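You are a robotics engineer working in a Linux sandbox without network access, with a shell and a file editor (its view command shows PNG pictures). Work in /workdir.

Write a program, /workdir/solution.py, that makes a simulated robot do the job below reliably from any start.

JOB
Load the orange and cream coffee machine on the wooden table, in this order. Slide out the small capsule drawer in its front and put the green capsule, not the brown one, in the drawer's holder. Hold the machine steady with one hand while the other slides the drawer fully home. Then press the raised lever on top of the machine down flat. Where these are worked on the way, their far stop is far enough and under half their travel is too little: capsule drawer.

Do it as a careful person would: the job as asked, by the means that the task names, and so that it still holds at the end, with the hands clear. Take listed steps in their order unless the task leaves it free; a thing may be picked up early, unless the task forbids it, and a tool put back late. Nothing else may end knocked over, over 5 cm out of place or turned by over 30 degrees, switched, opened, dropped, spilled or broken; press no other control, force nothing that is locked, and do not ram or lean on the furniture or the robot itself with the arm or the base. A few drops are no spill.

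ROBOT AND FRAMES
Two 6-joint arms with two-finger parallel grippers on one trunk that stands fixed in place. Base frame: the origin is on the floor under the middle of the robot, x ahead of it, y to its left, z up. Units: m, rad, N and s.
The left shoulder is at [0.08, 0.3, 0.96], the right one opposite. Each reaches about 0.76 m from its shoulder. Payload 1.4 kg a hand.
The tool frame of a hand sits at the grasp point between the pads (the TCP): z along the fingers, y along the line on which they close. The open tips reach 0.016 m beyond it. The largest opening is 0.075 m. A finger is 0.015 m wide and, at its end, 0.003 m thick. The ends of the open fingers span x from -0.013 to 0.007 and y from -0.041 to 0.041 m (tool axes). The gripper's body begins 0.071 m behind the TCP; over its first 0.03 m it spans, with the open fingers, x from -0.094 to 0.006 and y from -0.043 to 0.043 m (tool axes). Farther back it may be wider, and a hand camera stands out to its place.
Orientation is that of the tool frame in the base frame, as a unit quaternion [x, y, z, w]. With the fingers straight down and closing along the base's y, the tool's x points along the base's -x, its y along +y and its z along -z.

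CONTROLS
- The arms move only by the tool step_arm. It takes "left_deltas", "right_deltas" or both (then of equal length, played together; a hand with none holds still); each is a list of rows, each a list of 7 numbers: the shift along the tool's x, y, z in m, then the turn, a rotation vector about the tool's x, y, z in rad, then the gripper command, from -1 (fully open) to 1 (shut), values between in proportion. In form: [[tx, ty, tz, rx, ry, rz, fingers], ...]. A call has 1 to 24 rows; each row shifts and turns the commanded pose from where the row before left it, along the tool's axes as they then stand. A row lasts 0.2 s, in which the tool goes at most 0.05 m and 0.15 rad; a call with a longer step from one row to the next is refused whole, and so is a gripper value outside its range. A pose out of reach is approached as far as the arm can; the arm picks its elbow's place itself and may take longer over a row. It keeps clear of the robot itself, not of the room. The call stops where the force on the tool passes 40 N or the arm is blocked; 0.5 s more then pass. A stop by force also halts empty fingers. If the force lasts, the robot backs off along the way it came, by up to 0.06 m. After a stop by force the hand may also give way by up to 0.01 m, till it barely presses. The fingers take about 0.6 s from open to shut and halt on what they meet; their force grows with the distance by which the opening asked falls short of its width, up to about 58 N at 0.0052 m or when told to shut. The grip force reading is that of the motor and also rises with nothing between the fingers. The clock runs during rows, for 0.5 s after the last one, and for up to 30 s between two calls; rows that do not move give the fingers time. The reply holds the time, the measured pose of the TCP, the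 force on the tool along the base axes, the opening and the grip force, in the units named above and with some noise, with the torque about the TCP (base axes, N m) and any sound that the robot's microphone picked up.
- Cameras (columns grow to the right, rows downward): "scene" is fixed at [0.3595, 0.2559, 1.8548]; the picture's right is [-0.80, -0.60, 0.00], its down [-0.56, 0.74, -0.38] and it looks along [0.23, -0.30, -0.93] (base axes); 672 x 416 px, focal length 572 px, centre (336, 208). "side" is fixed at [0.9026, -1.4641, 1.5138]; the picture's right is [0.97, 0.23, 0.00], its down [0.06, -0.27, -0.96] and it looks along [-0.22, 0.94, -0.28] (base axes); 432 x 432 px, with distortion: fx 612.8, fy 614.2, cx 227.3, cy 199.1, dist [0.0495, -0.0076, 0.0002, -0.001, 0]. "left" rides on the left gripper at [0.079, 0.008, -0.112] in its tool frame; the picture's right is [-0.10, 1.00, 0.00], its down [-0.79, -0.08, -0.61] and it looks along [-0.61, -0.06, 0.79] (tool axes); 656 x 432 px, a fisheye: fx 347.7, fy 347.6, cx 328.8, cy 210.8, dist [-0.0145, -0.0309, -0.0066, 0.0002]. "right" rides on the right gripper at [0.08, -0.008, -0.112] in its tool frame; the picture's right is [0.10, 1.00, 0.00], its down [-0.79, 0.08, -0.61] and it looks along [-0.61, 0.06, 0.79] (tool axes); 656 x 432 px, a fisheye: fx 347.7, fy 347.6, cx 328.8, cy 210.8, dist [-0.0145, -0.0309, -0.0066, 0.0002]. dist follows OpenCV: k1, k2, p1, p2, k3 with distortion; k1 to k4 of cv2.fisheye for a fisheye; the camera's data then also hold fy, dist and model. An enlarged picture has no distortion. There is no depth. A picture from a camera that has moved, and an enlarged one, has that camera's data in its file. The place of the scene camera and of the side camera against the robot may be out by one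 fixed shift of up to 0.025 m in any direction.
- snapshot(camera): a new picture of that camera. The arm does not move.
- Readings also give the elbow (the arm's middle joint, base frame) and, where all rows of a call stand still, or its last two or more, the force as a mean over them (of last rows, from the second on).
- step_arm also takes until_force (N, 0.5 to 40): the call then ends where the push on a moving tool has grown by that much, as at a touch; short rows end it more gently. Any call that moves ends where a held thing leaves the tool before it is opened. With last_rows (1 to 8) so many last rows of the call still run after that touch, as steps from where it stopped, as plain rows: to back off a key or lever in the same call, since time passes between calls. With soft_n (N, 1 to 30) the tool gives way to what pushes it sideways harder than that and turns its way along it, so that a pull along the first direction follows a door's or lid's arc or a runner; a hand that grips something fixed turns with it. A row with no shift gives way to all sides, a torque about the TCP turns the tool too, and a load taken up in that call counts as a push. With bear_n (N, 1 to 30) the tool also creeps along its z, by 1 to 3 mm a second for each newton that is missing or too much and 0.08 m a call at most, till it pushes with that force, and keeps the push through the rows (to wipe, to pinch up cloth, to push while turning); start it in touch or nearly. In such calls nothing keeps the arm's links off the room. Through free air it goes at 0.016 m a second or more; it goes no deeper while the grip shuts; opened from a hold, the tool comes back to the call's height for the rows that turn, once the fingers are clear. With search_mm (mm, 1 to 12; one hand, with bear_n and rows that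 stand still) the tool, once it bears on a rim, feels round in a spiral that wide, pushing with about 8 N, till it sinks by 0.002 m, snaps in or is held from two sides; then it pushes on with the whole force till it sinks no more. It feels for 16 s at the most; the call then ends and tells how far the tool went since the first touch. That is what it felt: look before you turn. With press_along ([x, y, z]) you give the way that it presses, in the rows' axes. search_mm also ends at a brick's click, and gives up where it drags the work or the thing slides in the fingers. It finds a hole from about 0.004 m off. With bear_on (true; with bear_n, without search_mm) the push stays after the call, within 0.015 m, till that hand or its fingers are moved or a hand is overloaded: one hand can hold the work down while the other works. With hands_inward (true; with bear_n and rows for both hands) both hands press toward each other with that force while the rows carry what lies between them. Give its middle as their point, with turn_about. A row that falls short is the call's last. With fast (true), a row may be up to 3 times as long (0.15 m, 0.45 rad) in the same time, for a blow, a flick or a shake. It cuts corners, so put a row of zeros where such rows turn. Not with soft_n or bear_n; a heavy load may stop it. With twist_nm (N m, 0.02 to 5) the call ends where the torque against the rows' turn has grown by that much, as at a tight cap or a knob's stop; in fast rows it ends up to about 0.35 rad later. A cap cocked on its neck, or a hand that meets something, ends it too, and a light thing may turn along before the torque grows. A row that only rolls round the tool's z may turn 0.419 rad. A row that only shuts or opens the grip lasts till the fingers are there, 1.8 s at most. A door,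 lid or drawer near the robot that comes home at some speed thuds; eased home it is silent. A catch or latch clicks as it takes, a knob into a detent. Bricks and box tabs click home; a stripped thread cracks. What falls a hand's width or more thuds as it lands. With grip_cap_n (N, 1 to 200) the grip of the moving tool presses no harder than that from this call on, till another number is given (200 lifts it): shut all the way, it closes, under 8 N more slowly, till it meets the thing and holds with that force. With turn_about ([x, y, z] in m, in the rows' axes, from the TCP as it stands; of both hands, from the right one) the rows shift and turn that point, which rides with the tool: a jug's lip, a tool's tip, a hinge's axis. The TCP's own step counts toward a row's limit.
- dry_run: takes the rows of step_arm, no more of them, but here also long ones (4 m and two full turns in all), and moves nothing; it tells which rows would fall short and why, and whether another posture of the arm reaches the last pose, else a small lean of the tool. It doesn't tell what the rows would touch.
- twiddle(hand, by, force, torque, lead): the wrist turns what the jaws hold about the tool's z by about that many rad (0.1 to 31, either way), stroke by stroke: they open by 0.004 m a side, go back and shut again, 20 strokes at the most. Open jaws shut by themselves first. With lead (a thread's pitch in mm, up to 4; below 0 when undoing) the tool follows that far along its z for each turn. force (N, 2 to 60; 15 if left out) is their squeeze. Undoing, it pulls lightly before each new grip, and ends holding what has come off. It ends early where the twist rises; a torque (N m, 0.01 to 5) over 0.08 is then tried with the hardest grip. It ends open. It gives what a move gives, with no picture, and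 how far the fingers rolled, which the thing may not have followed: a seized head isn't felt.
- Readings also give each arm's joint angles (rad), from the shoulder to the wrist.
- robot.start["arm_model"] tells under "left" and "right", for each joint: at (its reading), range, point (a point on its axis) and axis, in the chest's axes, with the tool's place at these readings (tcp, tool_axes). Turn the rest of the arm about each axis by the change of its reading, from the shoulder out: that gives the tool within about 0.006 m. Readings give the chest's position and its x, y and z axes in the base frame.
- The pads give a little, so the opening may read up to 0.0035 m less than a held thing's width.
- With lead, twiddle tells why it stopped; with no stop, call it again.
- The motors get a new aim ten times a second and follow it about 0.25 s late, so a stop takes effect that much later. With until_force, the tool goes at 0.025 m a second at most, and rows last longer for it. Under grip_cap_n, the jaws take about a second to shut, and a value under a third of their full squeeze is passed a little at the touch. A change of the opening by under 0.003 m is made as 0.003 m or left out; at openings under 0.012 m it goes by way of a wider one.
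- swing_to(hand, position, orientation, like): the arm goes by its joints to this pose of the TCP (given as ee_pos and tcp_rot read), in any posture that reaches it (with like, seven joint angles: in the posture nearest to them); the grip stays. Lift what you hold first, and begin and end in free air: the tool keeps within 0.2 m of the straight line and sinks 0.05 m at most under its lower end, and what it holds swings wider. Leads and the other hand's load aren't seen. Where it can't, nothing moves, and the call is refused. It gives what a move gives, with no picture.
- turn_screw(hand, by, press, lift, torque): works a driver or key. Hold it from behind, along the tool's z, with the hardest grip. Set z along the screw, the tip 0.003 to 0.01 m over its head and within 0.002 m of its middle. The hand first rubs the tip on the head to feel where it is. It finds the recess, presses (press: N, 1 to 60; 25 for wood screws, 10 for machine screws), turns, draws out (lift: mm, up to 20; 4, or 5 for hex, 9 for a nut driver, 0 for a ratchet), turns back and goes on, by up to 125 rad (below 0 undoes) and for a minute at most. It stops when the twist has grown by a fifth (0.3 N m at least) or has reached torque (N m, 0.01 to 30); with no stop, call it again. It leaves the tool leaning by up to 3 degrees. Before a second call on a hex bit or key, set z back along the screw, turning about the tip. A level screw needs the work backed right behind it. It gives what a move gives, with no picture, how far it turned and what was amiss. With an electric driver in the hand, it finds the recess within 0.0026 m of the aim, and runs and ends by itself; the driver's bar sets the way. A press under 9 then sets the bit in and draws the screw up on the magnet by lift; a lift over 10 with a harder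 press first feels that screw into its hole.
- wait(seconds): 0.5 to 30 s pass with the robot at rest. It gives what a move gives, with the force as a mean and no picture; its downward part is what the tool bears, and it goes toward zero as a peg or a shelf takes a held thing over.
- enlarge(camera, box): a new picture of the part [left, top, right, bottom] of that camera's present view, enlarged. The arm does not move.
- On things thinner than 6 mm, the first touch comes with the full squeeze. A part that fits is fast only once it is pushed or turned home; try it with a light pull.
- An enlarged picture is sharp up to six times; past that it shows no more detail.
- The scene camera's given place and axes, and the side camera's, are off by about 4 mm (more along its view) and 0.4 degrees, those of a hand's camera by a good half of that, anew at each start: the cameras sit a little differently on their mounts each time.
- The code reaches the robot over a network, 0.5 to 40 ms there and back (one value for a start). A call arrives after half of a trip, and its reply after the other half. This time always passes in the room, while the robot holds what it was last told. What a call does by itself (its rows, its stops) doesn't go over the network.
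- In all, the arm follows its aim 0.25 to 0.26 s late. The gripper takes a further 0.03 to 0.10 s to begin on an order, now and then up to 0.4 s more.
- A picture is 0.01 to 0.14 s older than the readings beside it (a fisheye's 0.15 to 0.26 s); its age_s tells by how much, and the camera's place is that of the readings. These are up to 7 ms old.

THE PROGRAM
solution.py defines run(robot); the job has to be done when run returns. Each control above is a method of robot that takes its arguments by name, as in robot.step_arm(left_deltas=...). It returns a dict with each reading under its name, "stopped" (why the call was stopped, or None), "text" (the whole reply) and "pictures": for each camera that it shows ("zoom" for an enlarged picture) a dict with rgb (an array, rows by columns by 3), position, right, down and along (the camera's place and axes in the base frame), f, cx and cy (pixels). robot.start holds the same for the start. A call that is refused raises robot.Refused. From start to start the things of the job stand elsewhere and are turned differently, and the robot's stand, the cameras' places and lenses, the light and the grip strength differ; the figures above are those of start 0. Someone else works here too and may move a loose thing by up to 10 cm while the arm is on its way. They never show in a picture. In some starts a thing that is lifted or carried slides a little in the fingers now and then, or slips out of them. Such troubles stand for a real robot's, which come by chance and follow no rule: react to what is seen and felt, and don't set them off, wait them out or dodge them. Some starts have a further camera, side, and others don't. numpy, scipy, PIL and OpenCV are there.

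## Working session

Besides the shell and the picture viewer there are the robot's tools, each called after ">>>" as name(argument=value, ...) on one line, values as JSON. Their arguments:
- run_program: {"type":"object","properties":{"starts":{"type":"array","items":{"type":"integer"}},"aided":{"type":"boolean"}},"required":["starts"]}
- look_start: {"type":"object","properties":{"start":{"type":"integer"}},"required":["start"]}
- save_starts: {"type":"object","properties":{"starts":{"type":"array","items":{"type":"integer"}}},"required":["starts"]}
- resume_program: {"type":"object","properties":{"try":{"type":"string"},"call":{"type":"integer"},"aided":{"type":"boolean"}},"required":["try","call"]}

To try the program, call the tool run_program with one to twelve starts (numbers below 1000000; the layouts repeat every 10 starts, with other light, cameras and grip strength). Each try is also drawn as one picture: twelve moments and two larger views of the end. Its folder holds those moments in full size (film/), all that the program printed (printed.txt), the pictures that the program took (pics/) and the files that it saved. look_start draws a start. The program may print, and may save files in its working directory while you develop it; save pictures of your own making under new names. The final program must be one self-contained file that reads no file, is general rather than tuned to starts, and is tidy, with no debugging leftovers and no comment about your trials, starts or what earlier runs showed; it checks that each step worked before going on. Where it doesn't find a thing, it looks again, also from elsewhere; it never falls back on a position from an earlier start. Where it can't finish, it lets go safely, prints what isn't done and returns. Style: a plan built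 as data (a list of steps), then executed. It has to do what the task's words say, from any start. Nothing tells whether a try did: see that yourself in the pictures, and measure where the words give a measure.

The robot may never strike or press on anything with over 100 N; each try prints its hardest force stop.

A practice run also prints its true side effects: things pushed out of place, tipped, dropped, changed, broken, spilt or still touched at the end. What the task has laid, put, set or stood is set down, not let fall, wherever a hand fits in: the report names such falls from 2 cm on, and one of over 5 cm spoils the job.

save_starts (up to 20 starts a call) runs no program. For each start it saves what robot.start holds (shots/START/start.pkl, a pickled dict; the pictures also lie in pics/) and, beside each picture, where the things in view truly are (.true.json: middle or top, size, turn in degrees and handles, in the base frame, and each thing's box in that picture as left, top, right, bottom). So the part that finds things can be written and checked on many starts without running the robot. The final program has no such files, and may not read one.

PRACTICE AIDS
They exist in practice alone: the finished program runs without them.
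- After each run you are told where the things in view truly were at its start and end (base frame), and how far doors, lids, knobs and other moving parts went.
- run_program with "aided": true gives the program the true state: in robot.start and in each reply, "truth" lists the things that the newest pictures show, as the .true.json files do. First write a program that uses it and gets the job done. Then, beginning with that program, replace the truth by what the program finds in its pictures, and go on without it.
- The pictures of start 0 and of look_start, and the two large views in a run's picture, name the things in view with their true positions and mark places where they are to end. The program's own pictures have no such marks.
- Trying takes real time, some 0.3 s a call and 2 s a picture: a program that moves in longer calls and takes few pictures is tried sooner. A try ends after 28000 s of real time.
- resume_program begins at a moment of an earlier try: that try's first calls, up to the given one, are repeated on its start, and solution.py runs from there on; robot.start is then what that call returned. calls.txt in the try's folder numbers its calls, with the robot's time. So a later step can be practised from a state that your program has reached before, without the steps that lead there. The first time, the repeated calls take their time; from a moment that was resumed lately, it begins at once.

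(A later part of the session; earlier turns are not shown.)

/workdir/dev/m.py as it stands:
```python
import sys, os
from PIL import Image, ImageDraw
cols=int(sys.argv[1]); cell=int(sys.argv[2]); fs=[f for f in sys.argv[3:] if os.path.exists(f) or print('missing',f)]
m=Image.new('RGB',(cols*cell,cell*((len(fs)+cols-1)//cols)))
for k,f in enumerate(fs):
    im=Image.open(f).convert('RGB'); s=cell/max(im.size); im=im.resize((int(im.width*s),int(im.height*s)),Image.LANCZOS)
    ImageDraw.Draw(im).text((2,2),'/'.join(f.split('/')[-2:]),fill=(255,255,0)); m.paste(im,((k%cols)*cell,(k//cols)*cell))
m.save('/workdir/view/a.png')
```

>>> run_program(starts=[0,21,35,46], aided=true)

```text
start 0: the program ran to its end; ended at 145 s after 94 calls; force stops 0; side effects: none; picture: runs/015_start0/film.png
truly, at the start (base frame, m): capsule drawer middle [0.576, 0.042, 0.924], slid to 0.0 (shut 0.0, open 0.072); coffee capsule middle [0.506, -0.181, 0.764], turned -28.0 degrees; capsule holder top [0.599, 0.037, 0.924], turned -103.0 degrees; capsule coffee machine middle [0.687, 0.017, 0.871], turned -103.0 degrees; piercing lever middle [0.66, 0.023, 1.079], turned to 54.3 degrees (shut 0.0, open 55.0); crumb of crust middle [0.428, 0.244, 0.753], turned -46.0 degrees; crumb of crust middle [0.405, 0.228, 0.751], turned 22.0 degrees; crumb of crust middle [0.45, 0.224, 0.752], turned -113.0 degrees; crumb of crust middle [0.475, 0.24, 0.752], turned 180.0 degrees; coffee capsule middle [0.5, -0.24, 0.764], turned -180.0 degrees; napkin middle [0.477, 0.387, 0.751], its own corners [[0.62, 0.525, 0.751], [0.36, 0.532, 0.753], [0.345, 0.266, 0.751], [0.605, 0.259, 0.752]], 100% lying open; short coffee button middle [0.606, 0.075, 0.995], slid to -0.0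 (shut 0.0, open 0.002); mandarin middle [0.708, 0.27, 0.779], turned 180.0 degrees; fruit bowl middle [0.75, 0.27, 0.779], turned -180.0 degrees; long coffee button middle [0.588, -0.001, 0.995], slid to -0.0 (shut 0.0, open 0.002); mandarin middle [0.763, 0.242, 0.778], turned 180.0 degrees
truly, at the end (base frame, m): capsule drawer middle [0.509, 0.057, 0.924], slid to 0.0681 (shut 0.0, open 0.072); coffee capsule middle [0.528, 0.054, 0.939], turned 1.0 degrees; capsule holder top [0.532, 0.052, 0.924], turned -103.0 degrees; capsule coffee machine middle [0.687, 0.017, 0.871], turned -103.0 degrees; piercing lever middle [0.66, 0.023, 1.079], turned to 54.4 degrees (shut 0.0, open 55.0); crumb of crust middle [0.428, 0.244, 0.753], turned -46.0 degrees; crumb of crust middle [0.405, 0.228, 0.751], turned 22.0 degrees; crumb of crust middle [0.45, 0.224, 0.752], turned -113.0 degrees; crumb of crust middle [0.475, 0.24, 0.752], turned 180.0 degrees; napkin middle [0.477, 0.387, 0.751], its own corners [[0.62, 0.525, 0.751], [0.36, 0.532, 0.753], [0.345, 0.266, 0.751], [0.605, 0.259, 0.752]], 100% lying open; coffee capsule middle [0.5, -0.24, 0.764], turned -180.0 degrees; short coffee button middle [0.606, 0.075, 0.995], slid to -0.0 (shut 0.0, open 0.002); long coffee button middle [0.588, -0.001, 0.995], slid to -0.0 (shut 0.0, open 0.002); mandarin middle [0.708, 0.27, 0.779], turned 180.0 degrees; fruit bowl middle [0.75, 0.27, 0.779], turned -180.0 degrees
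truly, parts that move: capsule drawer slides from 0 (shut) to 72 (open) mm: 0 at the start, 0 to 68.1 on the way, 68.1 at the end; piercing lever turns from 0 (shut) to 55 (open) degrees: 54.3 at the start, 54.3 to 54.4 on the way, 54.4 at the end; short coffee button slides from 0 (shut) to 2 (open) mm: -0 at the start, -0 to -0 on the way, -0 at the end; long coffee button slides from 0 (shut) to 2 (open) mm: -0 at the start, -0 to -0 on the way, -0 at the end
#74 Could not hold the machine steady: the right arm stopped in row 9 (right hand): the arm was blocked (hand on something outside); the commanded pose is now the measured one.
#90 Could not hold the machine steady: the right arm stopped in row 9 (right hand): the arm was blocked (hand on something outside); the commanded pose is now the measured one.
#94 Not done: hold the machine steady; slide the drawer home; let go of the machine; press the lever flat; take the hands clear

start 21: the program ran to its end; ended at 173 s after 126 calls; force stops 0; side effects: none; picture: runs/015_start21/film.png
truly, at the start (base frame, m): capsule drawer middle [0.56, -0.018, 0.924], slid to 0.0001 (shut 0.0, open 0.072); coffee capsule middle [0.419, -0.075, 0.764], turned -150.0 degrees; capsule holder top [0.582, -0.009, 0.924], turned -69.0 degrees; capsule coffee machine middle [0.667, 0.023, 0.871], turned -69.0 degrees; piercing lever middle [0.641, 0.013, 1.079], turned to 54.3 degrees (shut 0.0, open 55.0); coffee capsule middle [0.4, -0.24, 0.764], turned -180.0 degrees; crumb of crust middle [0.375, 0.24, 0.752], turned 180.0 degrees; crumb of crust middle [0.328, 0.244, 0.753], turned -46.0 degrees; crumb of crust middle [0.35, 0.224, 0.752], turned -113.0 degrees; napkin middle [0.377, 0.387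, 0.751], its own corners [[0.52, 0.525, 0.751], [0.26, 0.532, 0.753], [0.245, 0.266, 0.751], [0.505, 0.259, 0.752]], 100% lying open; crumb of crust middle [0.305, 0.228, 0.751], turned 22.0 degrees; mandarin middle [0.608, 0.27, 0.779], turned 180.0 degrees; fruit bowl middle [0.65, 0.27, 0.779], turned -180.0 degrees; mandarin middle [0.663, 0.242, 0.778], turned 180.0 degrees; mandarin middle [0.672, 0.299, 0.779], turned -179.0 degrees; baguette middle [0.65, 0.48, 0.776], turned 180.0 degrees
truly, at the end (base frame, m): capsule drawer middle [0.56, -0.018, 0.924], slid to 0.0 (shut 0.0, open 0.072); coffee capsule middle [0.579, -0.011, 0.939], turned -161.0 degrees; capsule holder top [0.582, -0.009, 0.924], turned -69.0 degrees; capsule coffee machine middle [0.667, 0.023, 0.871], turned -69.0 degrees; piercing lever middle [0.604, -0.001, 1.002], turned to -0.0 degrees (shut 0.0, open 55.0); coffee capsule middle [0.4, -0.24, 0.764], turned -180.0 degrees; crumb of crust middle [0.375, 0.24, 0.752], turned 180.0 degrees; crumb of crust middle [0.328, 0.244, 0.753], turned -46.0 degrees; crumb of crust middle [0.35, 0.224, 0.752], turned -113.0 degrees; crumb of crust middle [0.305, 0.228, 0.751], turned 22.0 degrees; napkin middle [0.377, 0.387, 0.751], its own corners [[0.52, 0.525, 0.751], [0.26, 0.532, 0.753], [0.245, 0.266, 0.751], [0.505, 0.259, 0.752]], 100% lying open; mandarin middle [0.608, 0.27, 0.779], turned 180.0 degrees; short coffee button middle [0.567, 0.026, 0.995], slid to -0.0 (shut 0.0, open 0.002); long coffee button middle [0.594, -0.047, 0.995], slid to -0.0 (shut 0.0, open 0.002); fruit bowl middle [0.65, 0.27, 0.779], turned -180.0 degrees; mandarin middle [0.663, 0.242, 0.778], turned 180.0 degrees
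truly, parts that move: capsule drawer slides from 0 (shut) to 72 (open) mm: 0.1 at the start, -0 to 67.7 on the way, 0 at the end; piercing lever turns from 0 (shut) to 55 (open) degrees: 54.3 at the start, -0 to 55 on the way, -0 at the end; short coffee button slides from 0 (shut) to 2 (open) mm: -0 at the start, -0 to -0 on the way, -0 at the end; long coffee button slides from 0 (shut) to 2 (open) mm: -0 at the start, -0 to -0 on the way, -0 at the end; radio tuning knob turns from 0 (shut) to 270 (open) degrees: 0 at the start, 0 to 0 on the way, 0 at the end; radio volume knob turns from 0 (shut) to 270 (open) degrees: 0 at the start, 0 to 0 on the way, 0 at the end
#63 Could not hold the machine steady: the hand does not bear on the machine.
#126 Done: the capsule is in, the drawer is home and the lever is flat.

start 35: the program ran to its end; ended at 192 s after 129 calls; force stops 0; side effects: none; picture: runs/015_start35/film.png
truly, at the start (base frame, m): capsule drawer middle [0.537, 0.102, 0.924], slid to 0.0001 (shut 0.0, open 0.072); coffee capsule middle [0.385, -0.022, 0.764], turned -61.0 degrees; capsule holder top [0.56, 0.105, 0.924], turned -83.0 degrees; capsule coffee machine middle [0.65, 0.116, 0.871], turned -83.0 degrees; piercing lever middle [0.623, 0.113, 1.079], turned to 54.4 degrees (shut 0.0, open 55.0); crumb of crust middle [0.375, 0.34, 0.752], turned 180.0 degrees; crumb of crust middle [0.35, 0.324, 0.752], turned -113.0 degrees; crumb of crust middle [0.328, 0.344, 0.753], turned -46.0 degrees; crumb of crust middle [0.305, 0.328, 0.751], turned 22.0 degrees; coffee capsule middle [0.4, -0.14, 0.764], turned -180.0 degrees; napkin middle [0.377, 0.487, 0.751], its own corners [[0.52, 0.625, 0.751], [0.26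, 0.632, 0.753], [0.245, 0.366, 0.751], [0.505, 0.359, 0.752]], 100% lying open; mandarin middle [0.608, 0.37, 0.779], turned 180.0 degrees; short coffee button middle [0.553, 0.143, 0.995], slid to -0.0 (shut 0.0, open 0.002); fruit bowl middle [0.65, 0.37, 0.779], turned -180.0 degrees; mandarin middle [0.663, 0.342, 0.778], turned 180.0 degrees; long coffee button middle [0.563, 0.066, 0.995], slid to -0.0 (shut 0.0, open 0.002)
truly, at the end (base frame, m): capsule drawer middle [0.537, 0.101, 0.924], slid to 0.0 (shut 0.0, open 0.072); coffee capsule middle [0.558, 0.106, 0.939], turned 22.0 degrees; capsule holder top [0.56, 0.104, 0.924], turned -83.0 degrees; capsule coffee machine middle [0.65, 0.116, 0.871], turned -83.0 degrees; piercing lever middle [0.583, 0.107, 1.002], turned to -0.0 degrees (shut 0.0, open 55.0); crumb of crust middle [0.35, 0.324, 0.752], turned -113.0 degrees; crumb of crust middle [0.328, 0.344, 0.753], turned -46.0 degrees; crumb of crust middle [0.375, 0.34, 0.752], turned 180.0 degrees; crumb of crust middle [0.305, 0.328, 0.751], turned 22.0 degrees; short coffee button middle [0.553, 0.143, 0.995], slid to -0.0 (shut 0.0, open 0.002); coffee capsule middle [0.4, -0.14, 0.764], turned -180.0 degrees; napkin middle [0.377, 0.487, 0.751], its own corners [[0.52, 0.625, 0.751], [0.26, 0.632, 0.753], [0.245, 0.366, 0.751], [0.505, 0.359, 0.752]], 100% lying open; long coffee button middle [0.563, 0.065, 0.995], slid to -0.0 (shut 0.0, open 0.002); mandarin middle [0.608, 0.37, 0.779], turned 180.0 degrees; fruit bowl middle [0.65, 0.37, 0.779], turned -180.0 degrees; mandarin middle [0.663, 0.342, 0.778], turned 180.0 degrees
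truly, parts that move: capsule drawer slides from 0 (shut) to 72 (open) mm: 0.1 at the start, -0 to 69.5 on the way, 0 at the end; piercing lever turns from 0 (shut) to 55 (open) degrees: 54.4 at the start, -0 to 54.4 on the way, -0 at the end; short coffee button slides from 0 (shut) to 2 (open) mm: -0 at the start, -0 to -0 on the way, -0 at the end; long coffee button slides from 0 (shut) to 2 (open) mm: -0 at the start, -0 to -0 on the way, -0 at the end
#66 Could not hold the machine steady: the right arm stopped in row 9 (right hand): the arm was blocked (hand on something outside); the commanded pose is now the measured one.
#129 Done: the capsule is in, the drawer is home and the lever is flat.

start 46: the program ran to its end; ended at 187 s after 131 calls; force stops 0; side effects: none; picture: runs/015_start46/film.png
truly, at the start (base frame, m): capsule drawer middle [0.528, -0.011, 0.924], slid to 0.0001 (shut 0.0, open 0.072); coffee capsule middle [0.459, -0.163, 0.764], turned -139.0 degrees; capsule holder top [0.551, -0.003, 0.924], turned -72.0 degrees; capsule coffee machine middle [0.637, 0.025, 0.871], turned -72.0 degrees; piercing lever middle [0.611, 0.016, 1.079], turned to 54.3 degrees (shut 0.0, open 55.0); coffee capsule middle [0.45, -0.24, 0.764], turned -180.0 degrees; crumb of crust middle [0.378, 0.244, 0.753], turned -46.0 degrees; crumb of crust middle [0.425, 0.24, 0.752], turned 180.0 degrees; crumb of crust middle [0.4, 0.224, 0.752], turned -113.0 degrees; crumb of crust middle [0.355, 0.228, 0.751], turned 22.0 degrees; napkin middle [0.427, 0.387, 0.751], its own corners [[0.57, 0.525, 0.751], [0.31, 0.532, 0.753], [0.295, 0.266, 0.751], [0.555, 0.259, 0.752]], 100% lying open; mandarin middle [0.658, 0.27, 0.779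], turned 180.0 degrees; short coffee button middle [0.537, 0.033, 0.995], slid to -0.0 (shut 0.0, open 0.002); fruit bowl middle [0.7, 0.27, 0.779], turned -180.0 degrees; long coffee button middle [0.561, -0.041, 0.995], slid to -0.0 (shut 0.0, open 0.002); mandarin middle [0.713, 0.242, 0.778], turned 180.0 degrees
truly, at the end (base frame, m): capsule drawer middle [0.525, -0.013, 0.924], slid to 0.0 (shut 0.0, open 0.072); coffee capsule middle [0.545, -0.005, 0.939], turned 154.0 degrees; capsule holder top [0.548, -0.005, 0.924], turned -72.0 degrees; capsule coffee machine middle [0.634, 0.023, 0.871], turned -72.0 degrees; piercing lever middle [0.6, 0.012, 1.073], turned to 48.3 degrees (shut 0.0, open 55.0); coffee capsule middle [0.45, -0.24, 0.764], turned -180.0 degrees; crumb of crust middle [0.378, 0.244, 0.753], turned -46.0 degrees; crumb of crust middle [0.355, 0.228, 0.751], turned 22.0 degrees; crumb of crust middle [0.4, 0.224, 0.752], turned -113.0 degrees; crumb of crust middle [0.425, 0.24, 0.752], turned 180.0 degrees; napkin middle [0.427, 0.387, 0.751], its own corners [[0.57, 0.525, 0.751], [0.31, 0.532, 0.753], [0.295, 0.266, 0.751], [0.555, 0.259, 0.752]], 100% lying open; long coffee button middle [0.558, -0.043, 0.995], slid to -0.0 (shut 0.0, open 0.002); short coffee button middle [0.533, 0.031, 0.995], slid to -0.0 (shut 0.0, open 0.002); mandarin middle [0.658, 0.27, 0.779], turned 180.0 degrees; fruit bowl middle [0.7, 0.27, 0.779], turned -180.0 degrees; mandarin middle [0.713, 0.242, 0.778], turned 180.0 degrees
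truly, parts that move: capsule drawer slides from 0 (shut) to 72 (open) mm: 0.1 at the start, -0 to 62.5 on the way, 0 at the end; piercing lever turns from 0 (shut) to 55 (open) degrees: 54.3 at the start, 48.3 to 54.4 on the way, 48.3 at the end; short coffee button slides from 0 (shut) to 2 (open) mm: -0 at the start, -0 to -0 on the way, -0 at the end; long coffee button slides from 0 (shut) to 2 (open) mm: -0 at the start, -0 to -0 on the way, -0 at the end
#110 Could not press the lever flat: the lever stands at 50 degrees.
#130 Could not press the lever flat: the lever stands at 21 degrees.
#131 Not done: press the lever flat; take the hands clear
```

```bash
cd /workdir && for s in 0 21 35 46; do echo == $s; grep -B4 -m1 -E '^(!! hold|Could not hold|> shut_drawer)' runs/015_start$s/log.txt | cut -c1-150; done; echo; sed -n '/> press_lever/,/> let_go/p' runs/015_start46/log.txt | grep -v '^force' | cut -c1-150 | head -34;  for s in 21 35; do echo == $s; sed -n '/> press_lever/,/> survey/p' runs/015_start$s/log.txt | grep -E 'err|force' | sed 's/.*F(uvz)//' | paste - - | cut -c1-150; done
```

```text
== 0
  #72 t107.6 r n2  uvz [ 27.6  54.3 264.2] F(uvz) [-0.  -0.4  0.5] w 0.0000  
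     settled [ 0.8  0.6 -2.2]
  #73 t108.7 r n3  uvz [ 26.3  53.9 255.3] F(uvz) [-3.5 -2.1  2.1] w 0.0000  
  #74 t111.5 r n9  uvz [ 25.1  50.1 259.6] F(uvz) [-1.5 -1.   0.6] w 0.0000 stopped in row 9 (right hand): the arm was blocked (hand on something   er
!! hold_machine the right arm stopped in row 9 (right hand): the arm was blocked (hand on something outside); the commanded pose is now the measured o
== 21
  #61 t84.5 l n2  uvz [ 45.  -56.3 265.9] F(uvz) [ 4.8 -4.8 -2.6] w 0.0000  
     settled [-0.5  1.  -1.4]
  #62 t85.7 l n3  uvz [ 44.4 -54.7 248.2] F(uvz) [-3.8  3.2  1.5] w 0.0000  
  #63 t87.8 l n8  uvz [ 47.8 -58.3 237.5] F(uvz) [-3.4  2.4  7.2] w 0.0000   err [ -3  34  36 101  23  -8]
Could not hold the machine steady: the hand does not bear on the machine.
== 35
  #64 t100.2 r n2  uvz [ 51.4  52.5 262.5] F(uvz) [-0.2  0.4 -0.6] w 0.0000  
     settled [-0.3 -0.2 -0.4]
  #65 t101.9 r n6  uvz [ 48.4  50.7 256.3] F(uvz) [-3.9 -1.8  2.4] w 0.0000  
  #66 t104.8 r n9  uvz [ 48.1  48.7 261.1] F(uvz) [ 0.4 -0.5  0.5] w 0.0000 stopped in row 9 (right hand): the arm was blocked (hand on something   er
!! hold_machine the right arm stopped in row 9 (right hand): the arm was blocked (hand on something outside); the commanded pose is now the measured o
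== 46
  #68 t102.4 l n2  uvz [ 43.9 -56.  264.5] F(uvz) [-6.9  4.1  1. ] w 0.0000  
     settled [ 0.5  0.6 -0. ]
  #69 t103.7 l n4  uvz [ 43.9 -54.2 257.4] F(uvz) [-7.1  6.2  3.1] w 0.0000  
  #70 t105.7 l n7  uvz [ 46.1 -54.7 254.2] F(uvz) [-1.2  1.1  7.7] w 0.0000   err [ 2 47 59 98 41 -3]
> shut_drawer

> press_lever
  #90 pic scene
     machine fit n 130 share 0.76 s 0.0002 lev 54.6 corr [ 3.   1.2 -0.2]
  #91 t135.8 r n7  uvz [141.2   1.9 372.8] F(uvz) [ 5.8  2.  -2.6] w 0.0749  
  #92 pic right
     machine fit n 23 share 0.66 s 0.0002 lev 54.5 corr [ 0.7 -7.8  1.2]
  #93 t137.1 r n3  uvz [105.   -2.  395.2] F(uvz) [ 6.7  1.4 -2.3] w 0.0749  
  #94 pic right
     machine fit n 21 share 0.64 s 0.0002 lev 54.5 corr [ 0.  -2.   1.4]
  #95 t138.6 r n4  uvz [ 74.1   1.1 385.8] F(uvz) [ 4.3  0.2 -0.6] w 0.0749  
  #96 t139.6 r n2  uvz [ 70.6  -0.9 385.8] F(uvz) [ 5.6  2.1 -2. ] w 0.0749  
     settled [0.8 0.9 0.2]
  #97 t142.7 r n2 {'grip_cap_n': 18} uvz [ 70.8  -3.3 385.4] F(uvz) [2.1 1.  0.2] w 0.0418  
  #98 t143.7 r n2 {'grip_cap_n': 18} uvz [ 70.8  -3.3 385.4] F(uvz) [1.2 0.5 1. ] w 0.0418  
  #99 t145.3 r n5  uvz [ 78.1  -3.8 383.1] F(uvz) [-10.   -1.8   0.4] w 0.0418   err [  3 -14  21 106  13   8]
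  #100 t146.3 r n2  uvz [ 81.1  -4.  381.9] F(uvz) [-11.3  -3.1   1.6] w 0.0418   err [  5 -19  28 120  17  12]
  #101 t147.4 r n3  uvz [ 81.6  -4.1 380.6] F(uvz) [-10.8  -2.1   2.4] w 0.0418   err [  7 -13  42 156  15  11]
  #102 t148.4 r n2  uvz [ 81.8  -4.  379.2] F(uvz) [-9.3 -2.3  4.6] w 0.0418   err [  7  -4  42 168  11  10]
  #103 t149.3 r n2  uvz [ 81.9  -4.  378.7] F(uvz) [-8.5 -1.2  4.1] w 0.0418   err [  7   2  42 168   8  10]
  #104 t150.3 r n2  uvz [ 82.   -4.3 378.7] F(uvz) [-8.7 -2.6  4.7] w 0.0418   err [  7   7  42 170   8   9]
  #105 t151.2 r n2  uvz [ 82.   -4.7 378.7] F(uvz) [-6.  -1.6  5. ] w 0.0418   err [  7  11  42 170   8   7]
  #106 t153.0 r n6  uvz [ 81.7  -3.2 382.2] F(uvz) [0.6 0.8 0. ] w 0.0418  
  #107 t154.5 r n3  uvz [ 81.1  -3.3 381.1] F(uvz) [ 1.6  0.2 -0.4] w 0.0749  
  #108 t155.7 r n3  uvz [129.9  -2.4 385.7] F(uvz) [-3.9 -1.3  2.2] w 0.0749  
> survey right 
  #109 t157.7 r n7  uvz [245.6  -1.  260.3] F(uvz) [-2.4 -1.3  1. ] w 0.0749  
  #110 pic right C=[0.545,-0.005,0.939]/0 M=[0.634,0.023]/-72.0/0 lev=51.7
     machine fit n 103 share 0.53 s 0.0004 lev 50.3 corr [-0.5  6.6 -0.8]
Could not press the lever flat: the lever stands at 50 degrees.
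> let_go
> press_lever
  #112 pic scene
     machine fit n 141 share 0.78 s 0.0002 lev 51.9 corr [-2.4 -3.3 -0.1]
  #113 t164.1 r n13  uvz [147.    2.7 387.9] F(uvz) [ 4.8  2.8 -2.4] w 0.0749  
== 21
 [-9.9 -0.4  1.8] w 0.0419   err [  6 -16  29  83   3  -1]	force 2.0 angle 52.1
 [-9.4 -0.4  1.9] w 0.0419   err [  8 -18  36  80  15   3]	force 2.0 angle 49.4
 [-8.8 -0.   2. ] w 0.0419   err [  8 -13  33  80  14   6]	force 2.0 angle 46.8
 [-2.3  1.8  0.7] w 0.0419   err [  7 -14  31  85  16   7]	force 2.0 angle 44.1
 [-6.1  0.3  0.5] w 0.0419   err [  9 -11  30  86  15   8]	force 2.0 angle 41.7
 [-4.1  0.2  3.3] w 0.0419   err [  6   2  43 107   6   6]	force 4.0 angle 37.4
 [-3.5  1.   2.2] w 0.0419   err [  7   7  36 104   6   4]	force 4.0 angle 32.4
 [-1.6  1.1  0.2] w 0.0419   err [  7   9  19 109   9   9]	force 4.0 angle 27.5
 [1.1 1.4 0.6] w 0.0419   err [  7  18  24 107   5  11]	force 4.0 angle 24.8
 [2.3 2.  0.3] w 0.0419   err [  7  25  24 103   4  13]	force 4.0 angle 20.8
 [3.1 2.1 0.6] w 0.0419   err [ 5 29 21 99 -6 14]	force 4.0 angle 16.1
 [0.8 1.7 2.9] w 0.0421   err [  2  29  32  81 -10  14]	force 4.0 angle 12.0
 [ 0.9 -0.   0.7] w 0.0419   err [ 1 31 11 94 -2 18]	force 4.0 angle 6.2
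 [4.9 1.4 0. ] w 0.0419  ['heard: click'] err [ 0 25 24 72 -3 20]	force 4.0 angle 0.4
== 35
 [-6.8  4.   4.1] w 0.0420   err [ 12 -10  25  79  23  19]	force 2.0 angle 51.6
 [-4.5  0.4  1. ] w 0.0420   err [11 -6 21 82 19 20]	force 2.0 angle 48.7
 [-4.4  2.9  0.8] w 0.0420   err [10 -4 15 88 19 22]	force 2.0 angle 46.0
 [-3.2  1.1  0.4] w 0.0420   err [12 -5 11 75 14 22]	force 2.0 angle 43.5
 [-3.8  1.7  2.9] w 0.0420   err [  7   5  30 103  -4  12]	force 4.0 angle 40.0
 [-1.8  0.4  2.2] w 0.0420   err [  6   9  18  95 -10  12]	force 4.0 angle 35.6
 [-1.8 -0.1  0.2] w 0.0420   err [  6  11  16  88 -16  12]	force 4.0 angle 31.9
 [ 1.  -0.2  1.8] w 0.0420   err [  6  29  11  97 -21  13]	force 4.0 angle 27.5
 [ 3.1 -1.4  2.1] w 0.0420   err [  3  30  16  80 -24   6]	force 4.0 angle 22.4
 [ 1.2 -0.8  1.9] w 0.0420   err [  1  32   7  85 -25   8]	force 4.0 angle 16.7
 [ 2.7 -1.1  1. ] w 0.0420   err [  0  30   7  79 -25   9]	force 4.0 angle 10.6
 [ 2.1 -1.9  0.6] w 0.0420   err [  2  19   5  69 -15   3]	force 4.0 angle 2.1
 [ 6.7 -4.6  0.4] w 0.0420  ['heard: click'] err [ -1  26  16  61 -22  12]	force 4.0 angle -0.5
```

```bash
cd /workdir && grep -h 'blocked' runs/015_start{0,35}/log.txt | grep err | sed 's/stopped.*outside//' | cut -c1-200; grep -B3 -m2 '> shut_drawer' runs/015_start35/log.txt | cut -c1-150;  grep -B8 'Could not hold' runs/015_start21/log.txt | cut -c1-130; grep -A3 '> slide' runs/015_start46/log.txt | cut -c1-130; grep -h -A2 '> slide' runs/015_start{0,21,35}/log.txt | grep '#' | cut -c1-130;  sed -n '/> open_drawer/,/> take_capsule/p' runs/015_start46/log.txt | tail -8 | cut -c1-130
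```

```text
  #74 t111.5 r n9  uvz [ 25.1  50.1 259.6] F(uvz) [-1.5 -1.   0.6] w 0.0000 stopped in row 9 (right hand): the arm was blocked (hand on something   err [ -1  67  50 202  28   0]
  #90 t138.0 r n9  uvz [ 21.8  52.5 256.7] F(uvz) [ 0.2  0.1 -0.7] w 0.0000 stopped in row 9 (right hand): the arm was blocked (hand on something   err [ -2  70  53 198  21  -3]
  #66 t104.8 r n9  uvz [ 48.1  48.7 261.1] F(uvz) [ 0.4 -0.5  0.5] w 0.0000 stopped in row 9 (right hand): the arm was blocked (hand on something   err [ -4  75  47 194  22   2]
     settled [-1.3 -0.2  2.5]
  #79 t126.9 r n4  uvz [ 46.2  51.8 259.2] F(uvz) [-7.9 -3.3  2.5] w 0.0000  
  #80 t129.2 r n9  uvz [ 52.   50.7 253.9] F(uvz) [1.2 0.3 6.3] w 0.0000   err [  1  68  31 160  14  -9]
> shut_drawer
     machine fit n 74 share 0.33 s 0.0673 lev 54.5 corr [ 3.2  0.3 -4.4]
     machine fit n 162 share 0.70 s 0.0648 lev 54.5 corr [26.6  1.9 -6.7]
  #59 t82.5 l n3  uvz [ 41.6 -56.8 272.4] F(uvz) [-6.   5.6  3.5] w 0.0000  
  #60 t83.6 l n3  uvz [ 46.  -55.8 261. ] F(uvz) [-1.8  2.3  2. ] w 0.0000  
  #61 t84.5 l n2  uvz [ 45.  -56.3 265.9] F(uvz) [ 4.8 -4.8 -2.6] w 0.0000  
     settled [-0.5  1.  -1.4]
  #62 t85.7 l n3  uvz [ 44.4 -54.7 248.2] F(uvz) [-3.8  3.2  1.5] w 0.0000  
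  #63 t87.8 l n8  uvz [ 47.8 -58.3 237.5] F(uvz) [-3.4  2.4  7.2] w 0.0000   err [ -3  34  36 101  23  -8]
Could not hold the machine steady: the hand does not bear on the machine.
> slide 
  #10 t14.1 r n13  uvz [225.7  -4.  180.5] F(uvz) [-5.  -1.7 -0.7] w 0.0436  
  #11 t15.0 r n2  uvz [226.   -4.9 180.5] F(uvz) [ 1.2  1.4 -0.6] w 0.0436  
> leave_tab
--
> slide 
  #78 t118.1 r n10  uvz [170.8  -0.7 179.7] F(uvz) [4.6 2.9 0.2] w 0.0436  
  #79 t119.0 r n2  uvz [170.9  -1.2 180.1] F(uvz) [-1.2 -1.  -0.3] w 0.0436  
> slide 
  #80 t120.7 r n5  uvz [156.6  -0.3 179.5] F(uvz) [9.9 3.3 0.4] w 0.0436  ['heard: click']
  #81 t121.6 r n2  uvz [156.6  -0.6 180.5] F(uvz) [ 0.4 -0.4  0.2] w 0.0436  
> leave_tab
  #13 t17.5 l n14  uvz [227.8   4.4 180.5] F(uvz) [-4.3  0.6  0.4] w 0.0436  
  #14 t18.4 l n2  uvz [228.    3.2 179.7] F(uvz) [-3.9  1.6 -0.2] w 0.0436  
  #10 t14.7 r n14  uvz [225.7  -1.  174.6] F(uvz) [-5.1  0.1 -1.3] w 0.0437  
  #11 t15.6 r n2  uvz [225.   -0.5 175.4] F(uvz) [-2.  -0.7  0.9] w 0.0437  
  #87 t125.5 r n10  uvz [175.9   0.  176.4] F(uvz) [6.2 0.3 0.1] w 0.0437  
  #88 t126.4 r n2  uvz [176.1  -1.  176.9] F(uvz) [-1.6  0.2  0.6] w 0.0437  
  #89 t128.0 r n5  uvz [161.5   0.1 176.5] F(uvz) [7.8 1.5 0.3] w 0.0437  ['heard: click']
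  #90 t128.9 r n2  uvz [162.    0.2 176.8] F(uvz) [-1.7  0.3  1.4] w 0.0437  
  #10 t14.2 l n14  uvz [225.4   0.8 178.6] F(uvz) [-3.9  0.6 -0.1] w 0.0437  
  #11 t15.1 l n2  uvz [229.6   0.9 178.8] F(uvz) [-4.3  2.4 -1.1] w 0.0437  
  #90 t143.3 l n12  uvz [172.8   1.5 181.3] F(uvz) [ 4.7 -0.6 -0.3] w 0.0437  
  #91 t144.2 l n2  uvz [169.3   0.7 180.8] F(uvz) [ 4.6 -1.3  0.4] w 0.0437  
  #93 t146.5 l n4  uvz [156.8   1.  180.9] F(uvz) [ 5.5 -1.9  0.8] w 0.0437  ['heard: click']
  #94 t147.4 l n2  uvz [156.8   1.1 180.9] F(uvz) [-0.9  2.1  0.1] w 0.0437  
> leave_tab
  #12 t16.4 r n3  uvz [226.   -4.9 180.5] F(uvz) [ 1.5  1.1 -1.4] w 0.0749  
  #13 t17.5 r n3  uvz [265.1  -4.3 212.8] F(uvz) [-2.3 -1.   0.5] w 0.0749  
> survey right 
  #14 t18.9 r n4  uvz [313.7   0.  257.7] F(uvz) [-1.   0.5 -1.2] w 0.0749  
  #15 pic right s=0.0625
     machine fit n 124 share 0.65 s 0.0632 lev 54.4 corr [-0.5  7.6 -1.9]
> take_capsule
```

```bash
cd /workdir && sed -n '/> hold_machine/,/> shut_drawer/p' runs/015_start21/log.txt | cut -c1-130 | head -48 | grep -v -e grip_cap; python3 dev/m.py 3 440 runs/015_start21/v05[4-9]_m.jpg runs/015_start21/v07[0-9]_m.jpg
```

```text
> hold_machine
  #52 t70.5 r n9  uvz [423.3 192.9 237.9] F(uvz) [ 2.4 -1.8 -4.3] w 0.0750  
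> survey left
  #53 t73.9 l n14  uvz [307.1 -21.9 255.5] F(uvz) [-0.6 -5.9 -3.3] w 0.0750  
  #54 pic left
     machine fit n 128 share 0.68 s 0.0671 lev 54.5 corr [-19.4 -29.6 -19.4]
  #57 t80.8 l n10  uvz [ 47.3 -54.  292.4] F(uvz) [ 9.8 -8.3 -7. ] w 0.0000   err [ -4  25 -52  21  11   5]
  #58 pic left lev=55.0
     machine fit n 74 share 0.33 s 0.0673 lev 54.5 corr [ 3.2  0.3 -4.4]
     machine fit n 162 share 0.70 s 0.0648 lev 54.5 corr [26.6  1.9 -6.7]
  #59 t82.5 l n3  uvz [ 41.6 -56.8 272.4] F(uvz) [-6.   5.6  3.5] w 0.0000  
  #60 t83.6 l n3  uvz [ 46.  -55.8 261. ] F(uvz) [-1.8  2.3  2. ] w 0.0000  
  #61 t84.5 l n2  uvz [ 45.  -56.3 265.9] F(uvz) [ 4.8 -4.8 -2.6] w 0.0000  
     settled [-0.5  1.  -1.4]
  #62 t85.7 l n3  uvz [ 44.4 -54.7 248.2] F(uvz) [-3.8  3.2  1.5] w 0.0000  
  #63 t87.8 l n8  uvz [ 47.8 -58.3 237.5] F(uvz) [-3.4  2.4  7.2] w 0.0000   err [ -3  34  36 101  23  -8]
Could not hold the machine steady: the hand does not bear on the machine.
> let_go
> release_machine
  #64 t89.3 l n5  uvz [ 47.9 -56.6 239.7] F(uvz) [ 2.7 -2.3 -1.4] w 0.0000  
  #65 t90.4 l n3  uvz [ 46.  -55.5 289.9] F(uvz) [ 7.1 -5.7 -3.4] w 0.0000  
  #66 t93.6 l n13  uvz [ 192.4 -360.4  247.7] F(uvz) [-1.5  2.1  1.9] w 0.0000  
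  #67 t95.3 l n3  uvz [ 193.2 -361.8  246.6] F(uvz) [-1.7  1.1  1.5] w 0.0750  
> clear_hands
> hold_machine
> survey left
  #68 t98.8 l n14  uvz [305.2 -22.1 254.6] F(uvz) [-0.8 -7.  -3.6] w 0.0750  
  #69 pic left
     machine fit n 125 share 0.74 s 0.0655 lev 54.6 corr [-7.  11.6 12.7]
  #72 t106.0 l n11  uvz [ 43.2 -55.9 297.2] F(uvz) [ 9.3 -6.3 -5.6] w 0.0000  
  #73 pic left
     machine fit n 133 share 0.65 s 0.0648 lev 54.6 corr [ 1.8 -0.7 -2.8]
  #74 t107.4 l n3  uvz [ 44.9 -54.9 261.4] F(uvz) [-6.3  4.8  1.3] w 0.0000  
  #75 t108.3 l n2  uvz [ 44.7 -54.9 268.1] F(uvz) [-4.3  4.1  1.4] w 0.0000  
  #76 t109.2 l n2  uvz [ 44.4 -54.7 262.2] F(uvz) [ 3.3 -3.1 -2.8] w 0.0000  
     settled [ 0.1 -0.6  2.3]
  #77 t110.4 l n3  uvz [ 43.2 -56.7 254.1] F(uvz) [-5.2  4.1  2.4] w 0.0000  
  #78 t112.5 l n8  uvz [ 47.8 -57.6 245.9] F(uvz) [-2.2  2.1  6.6] w 0.0000   err [  3  45  40 102  24  -1]
> shut_drawer
```

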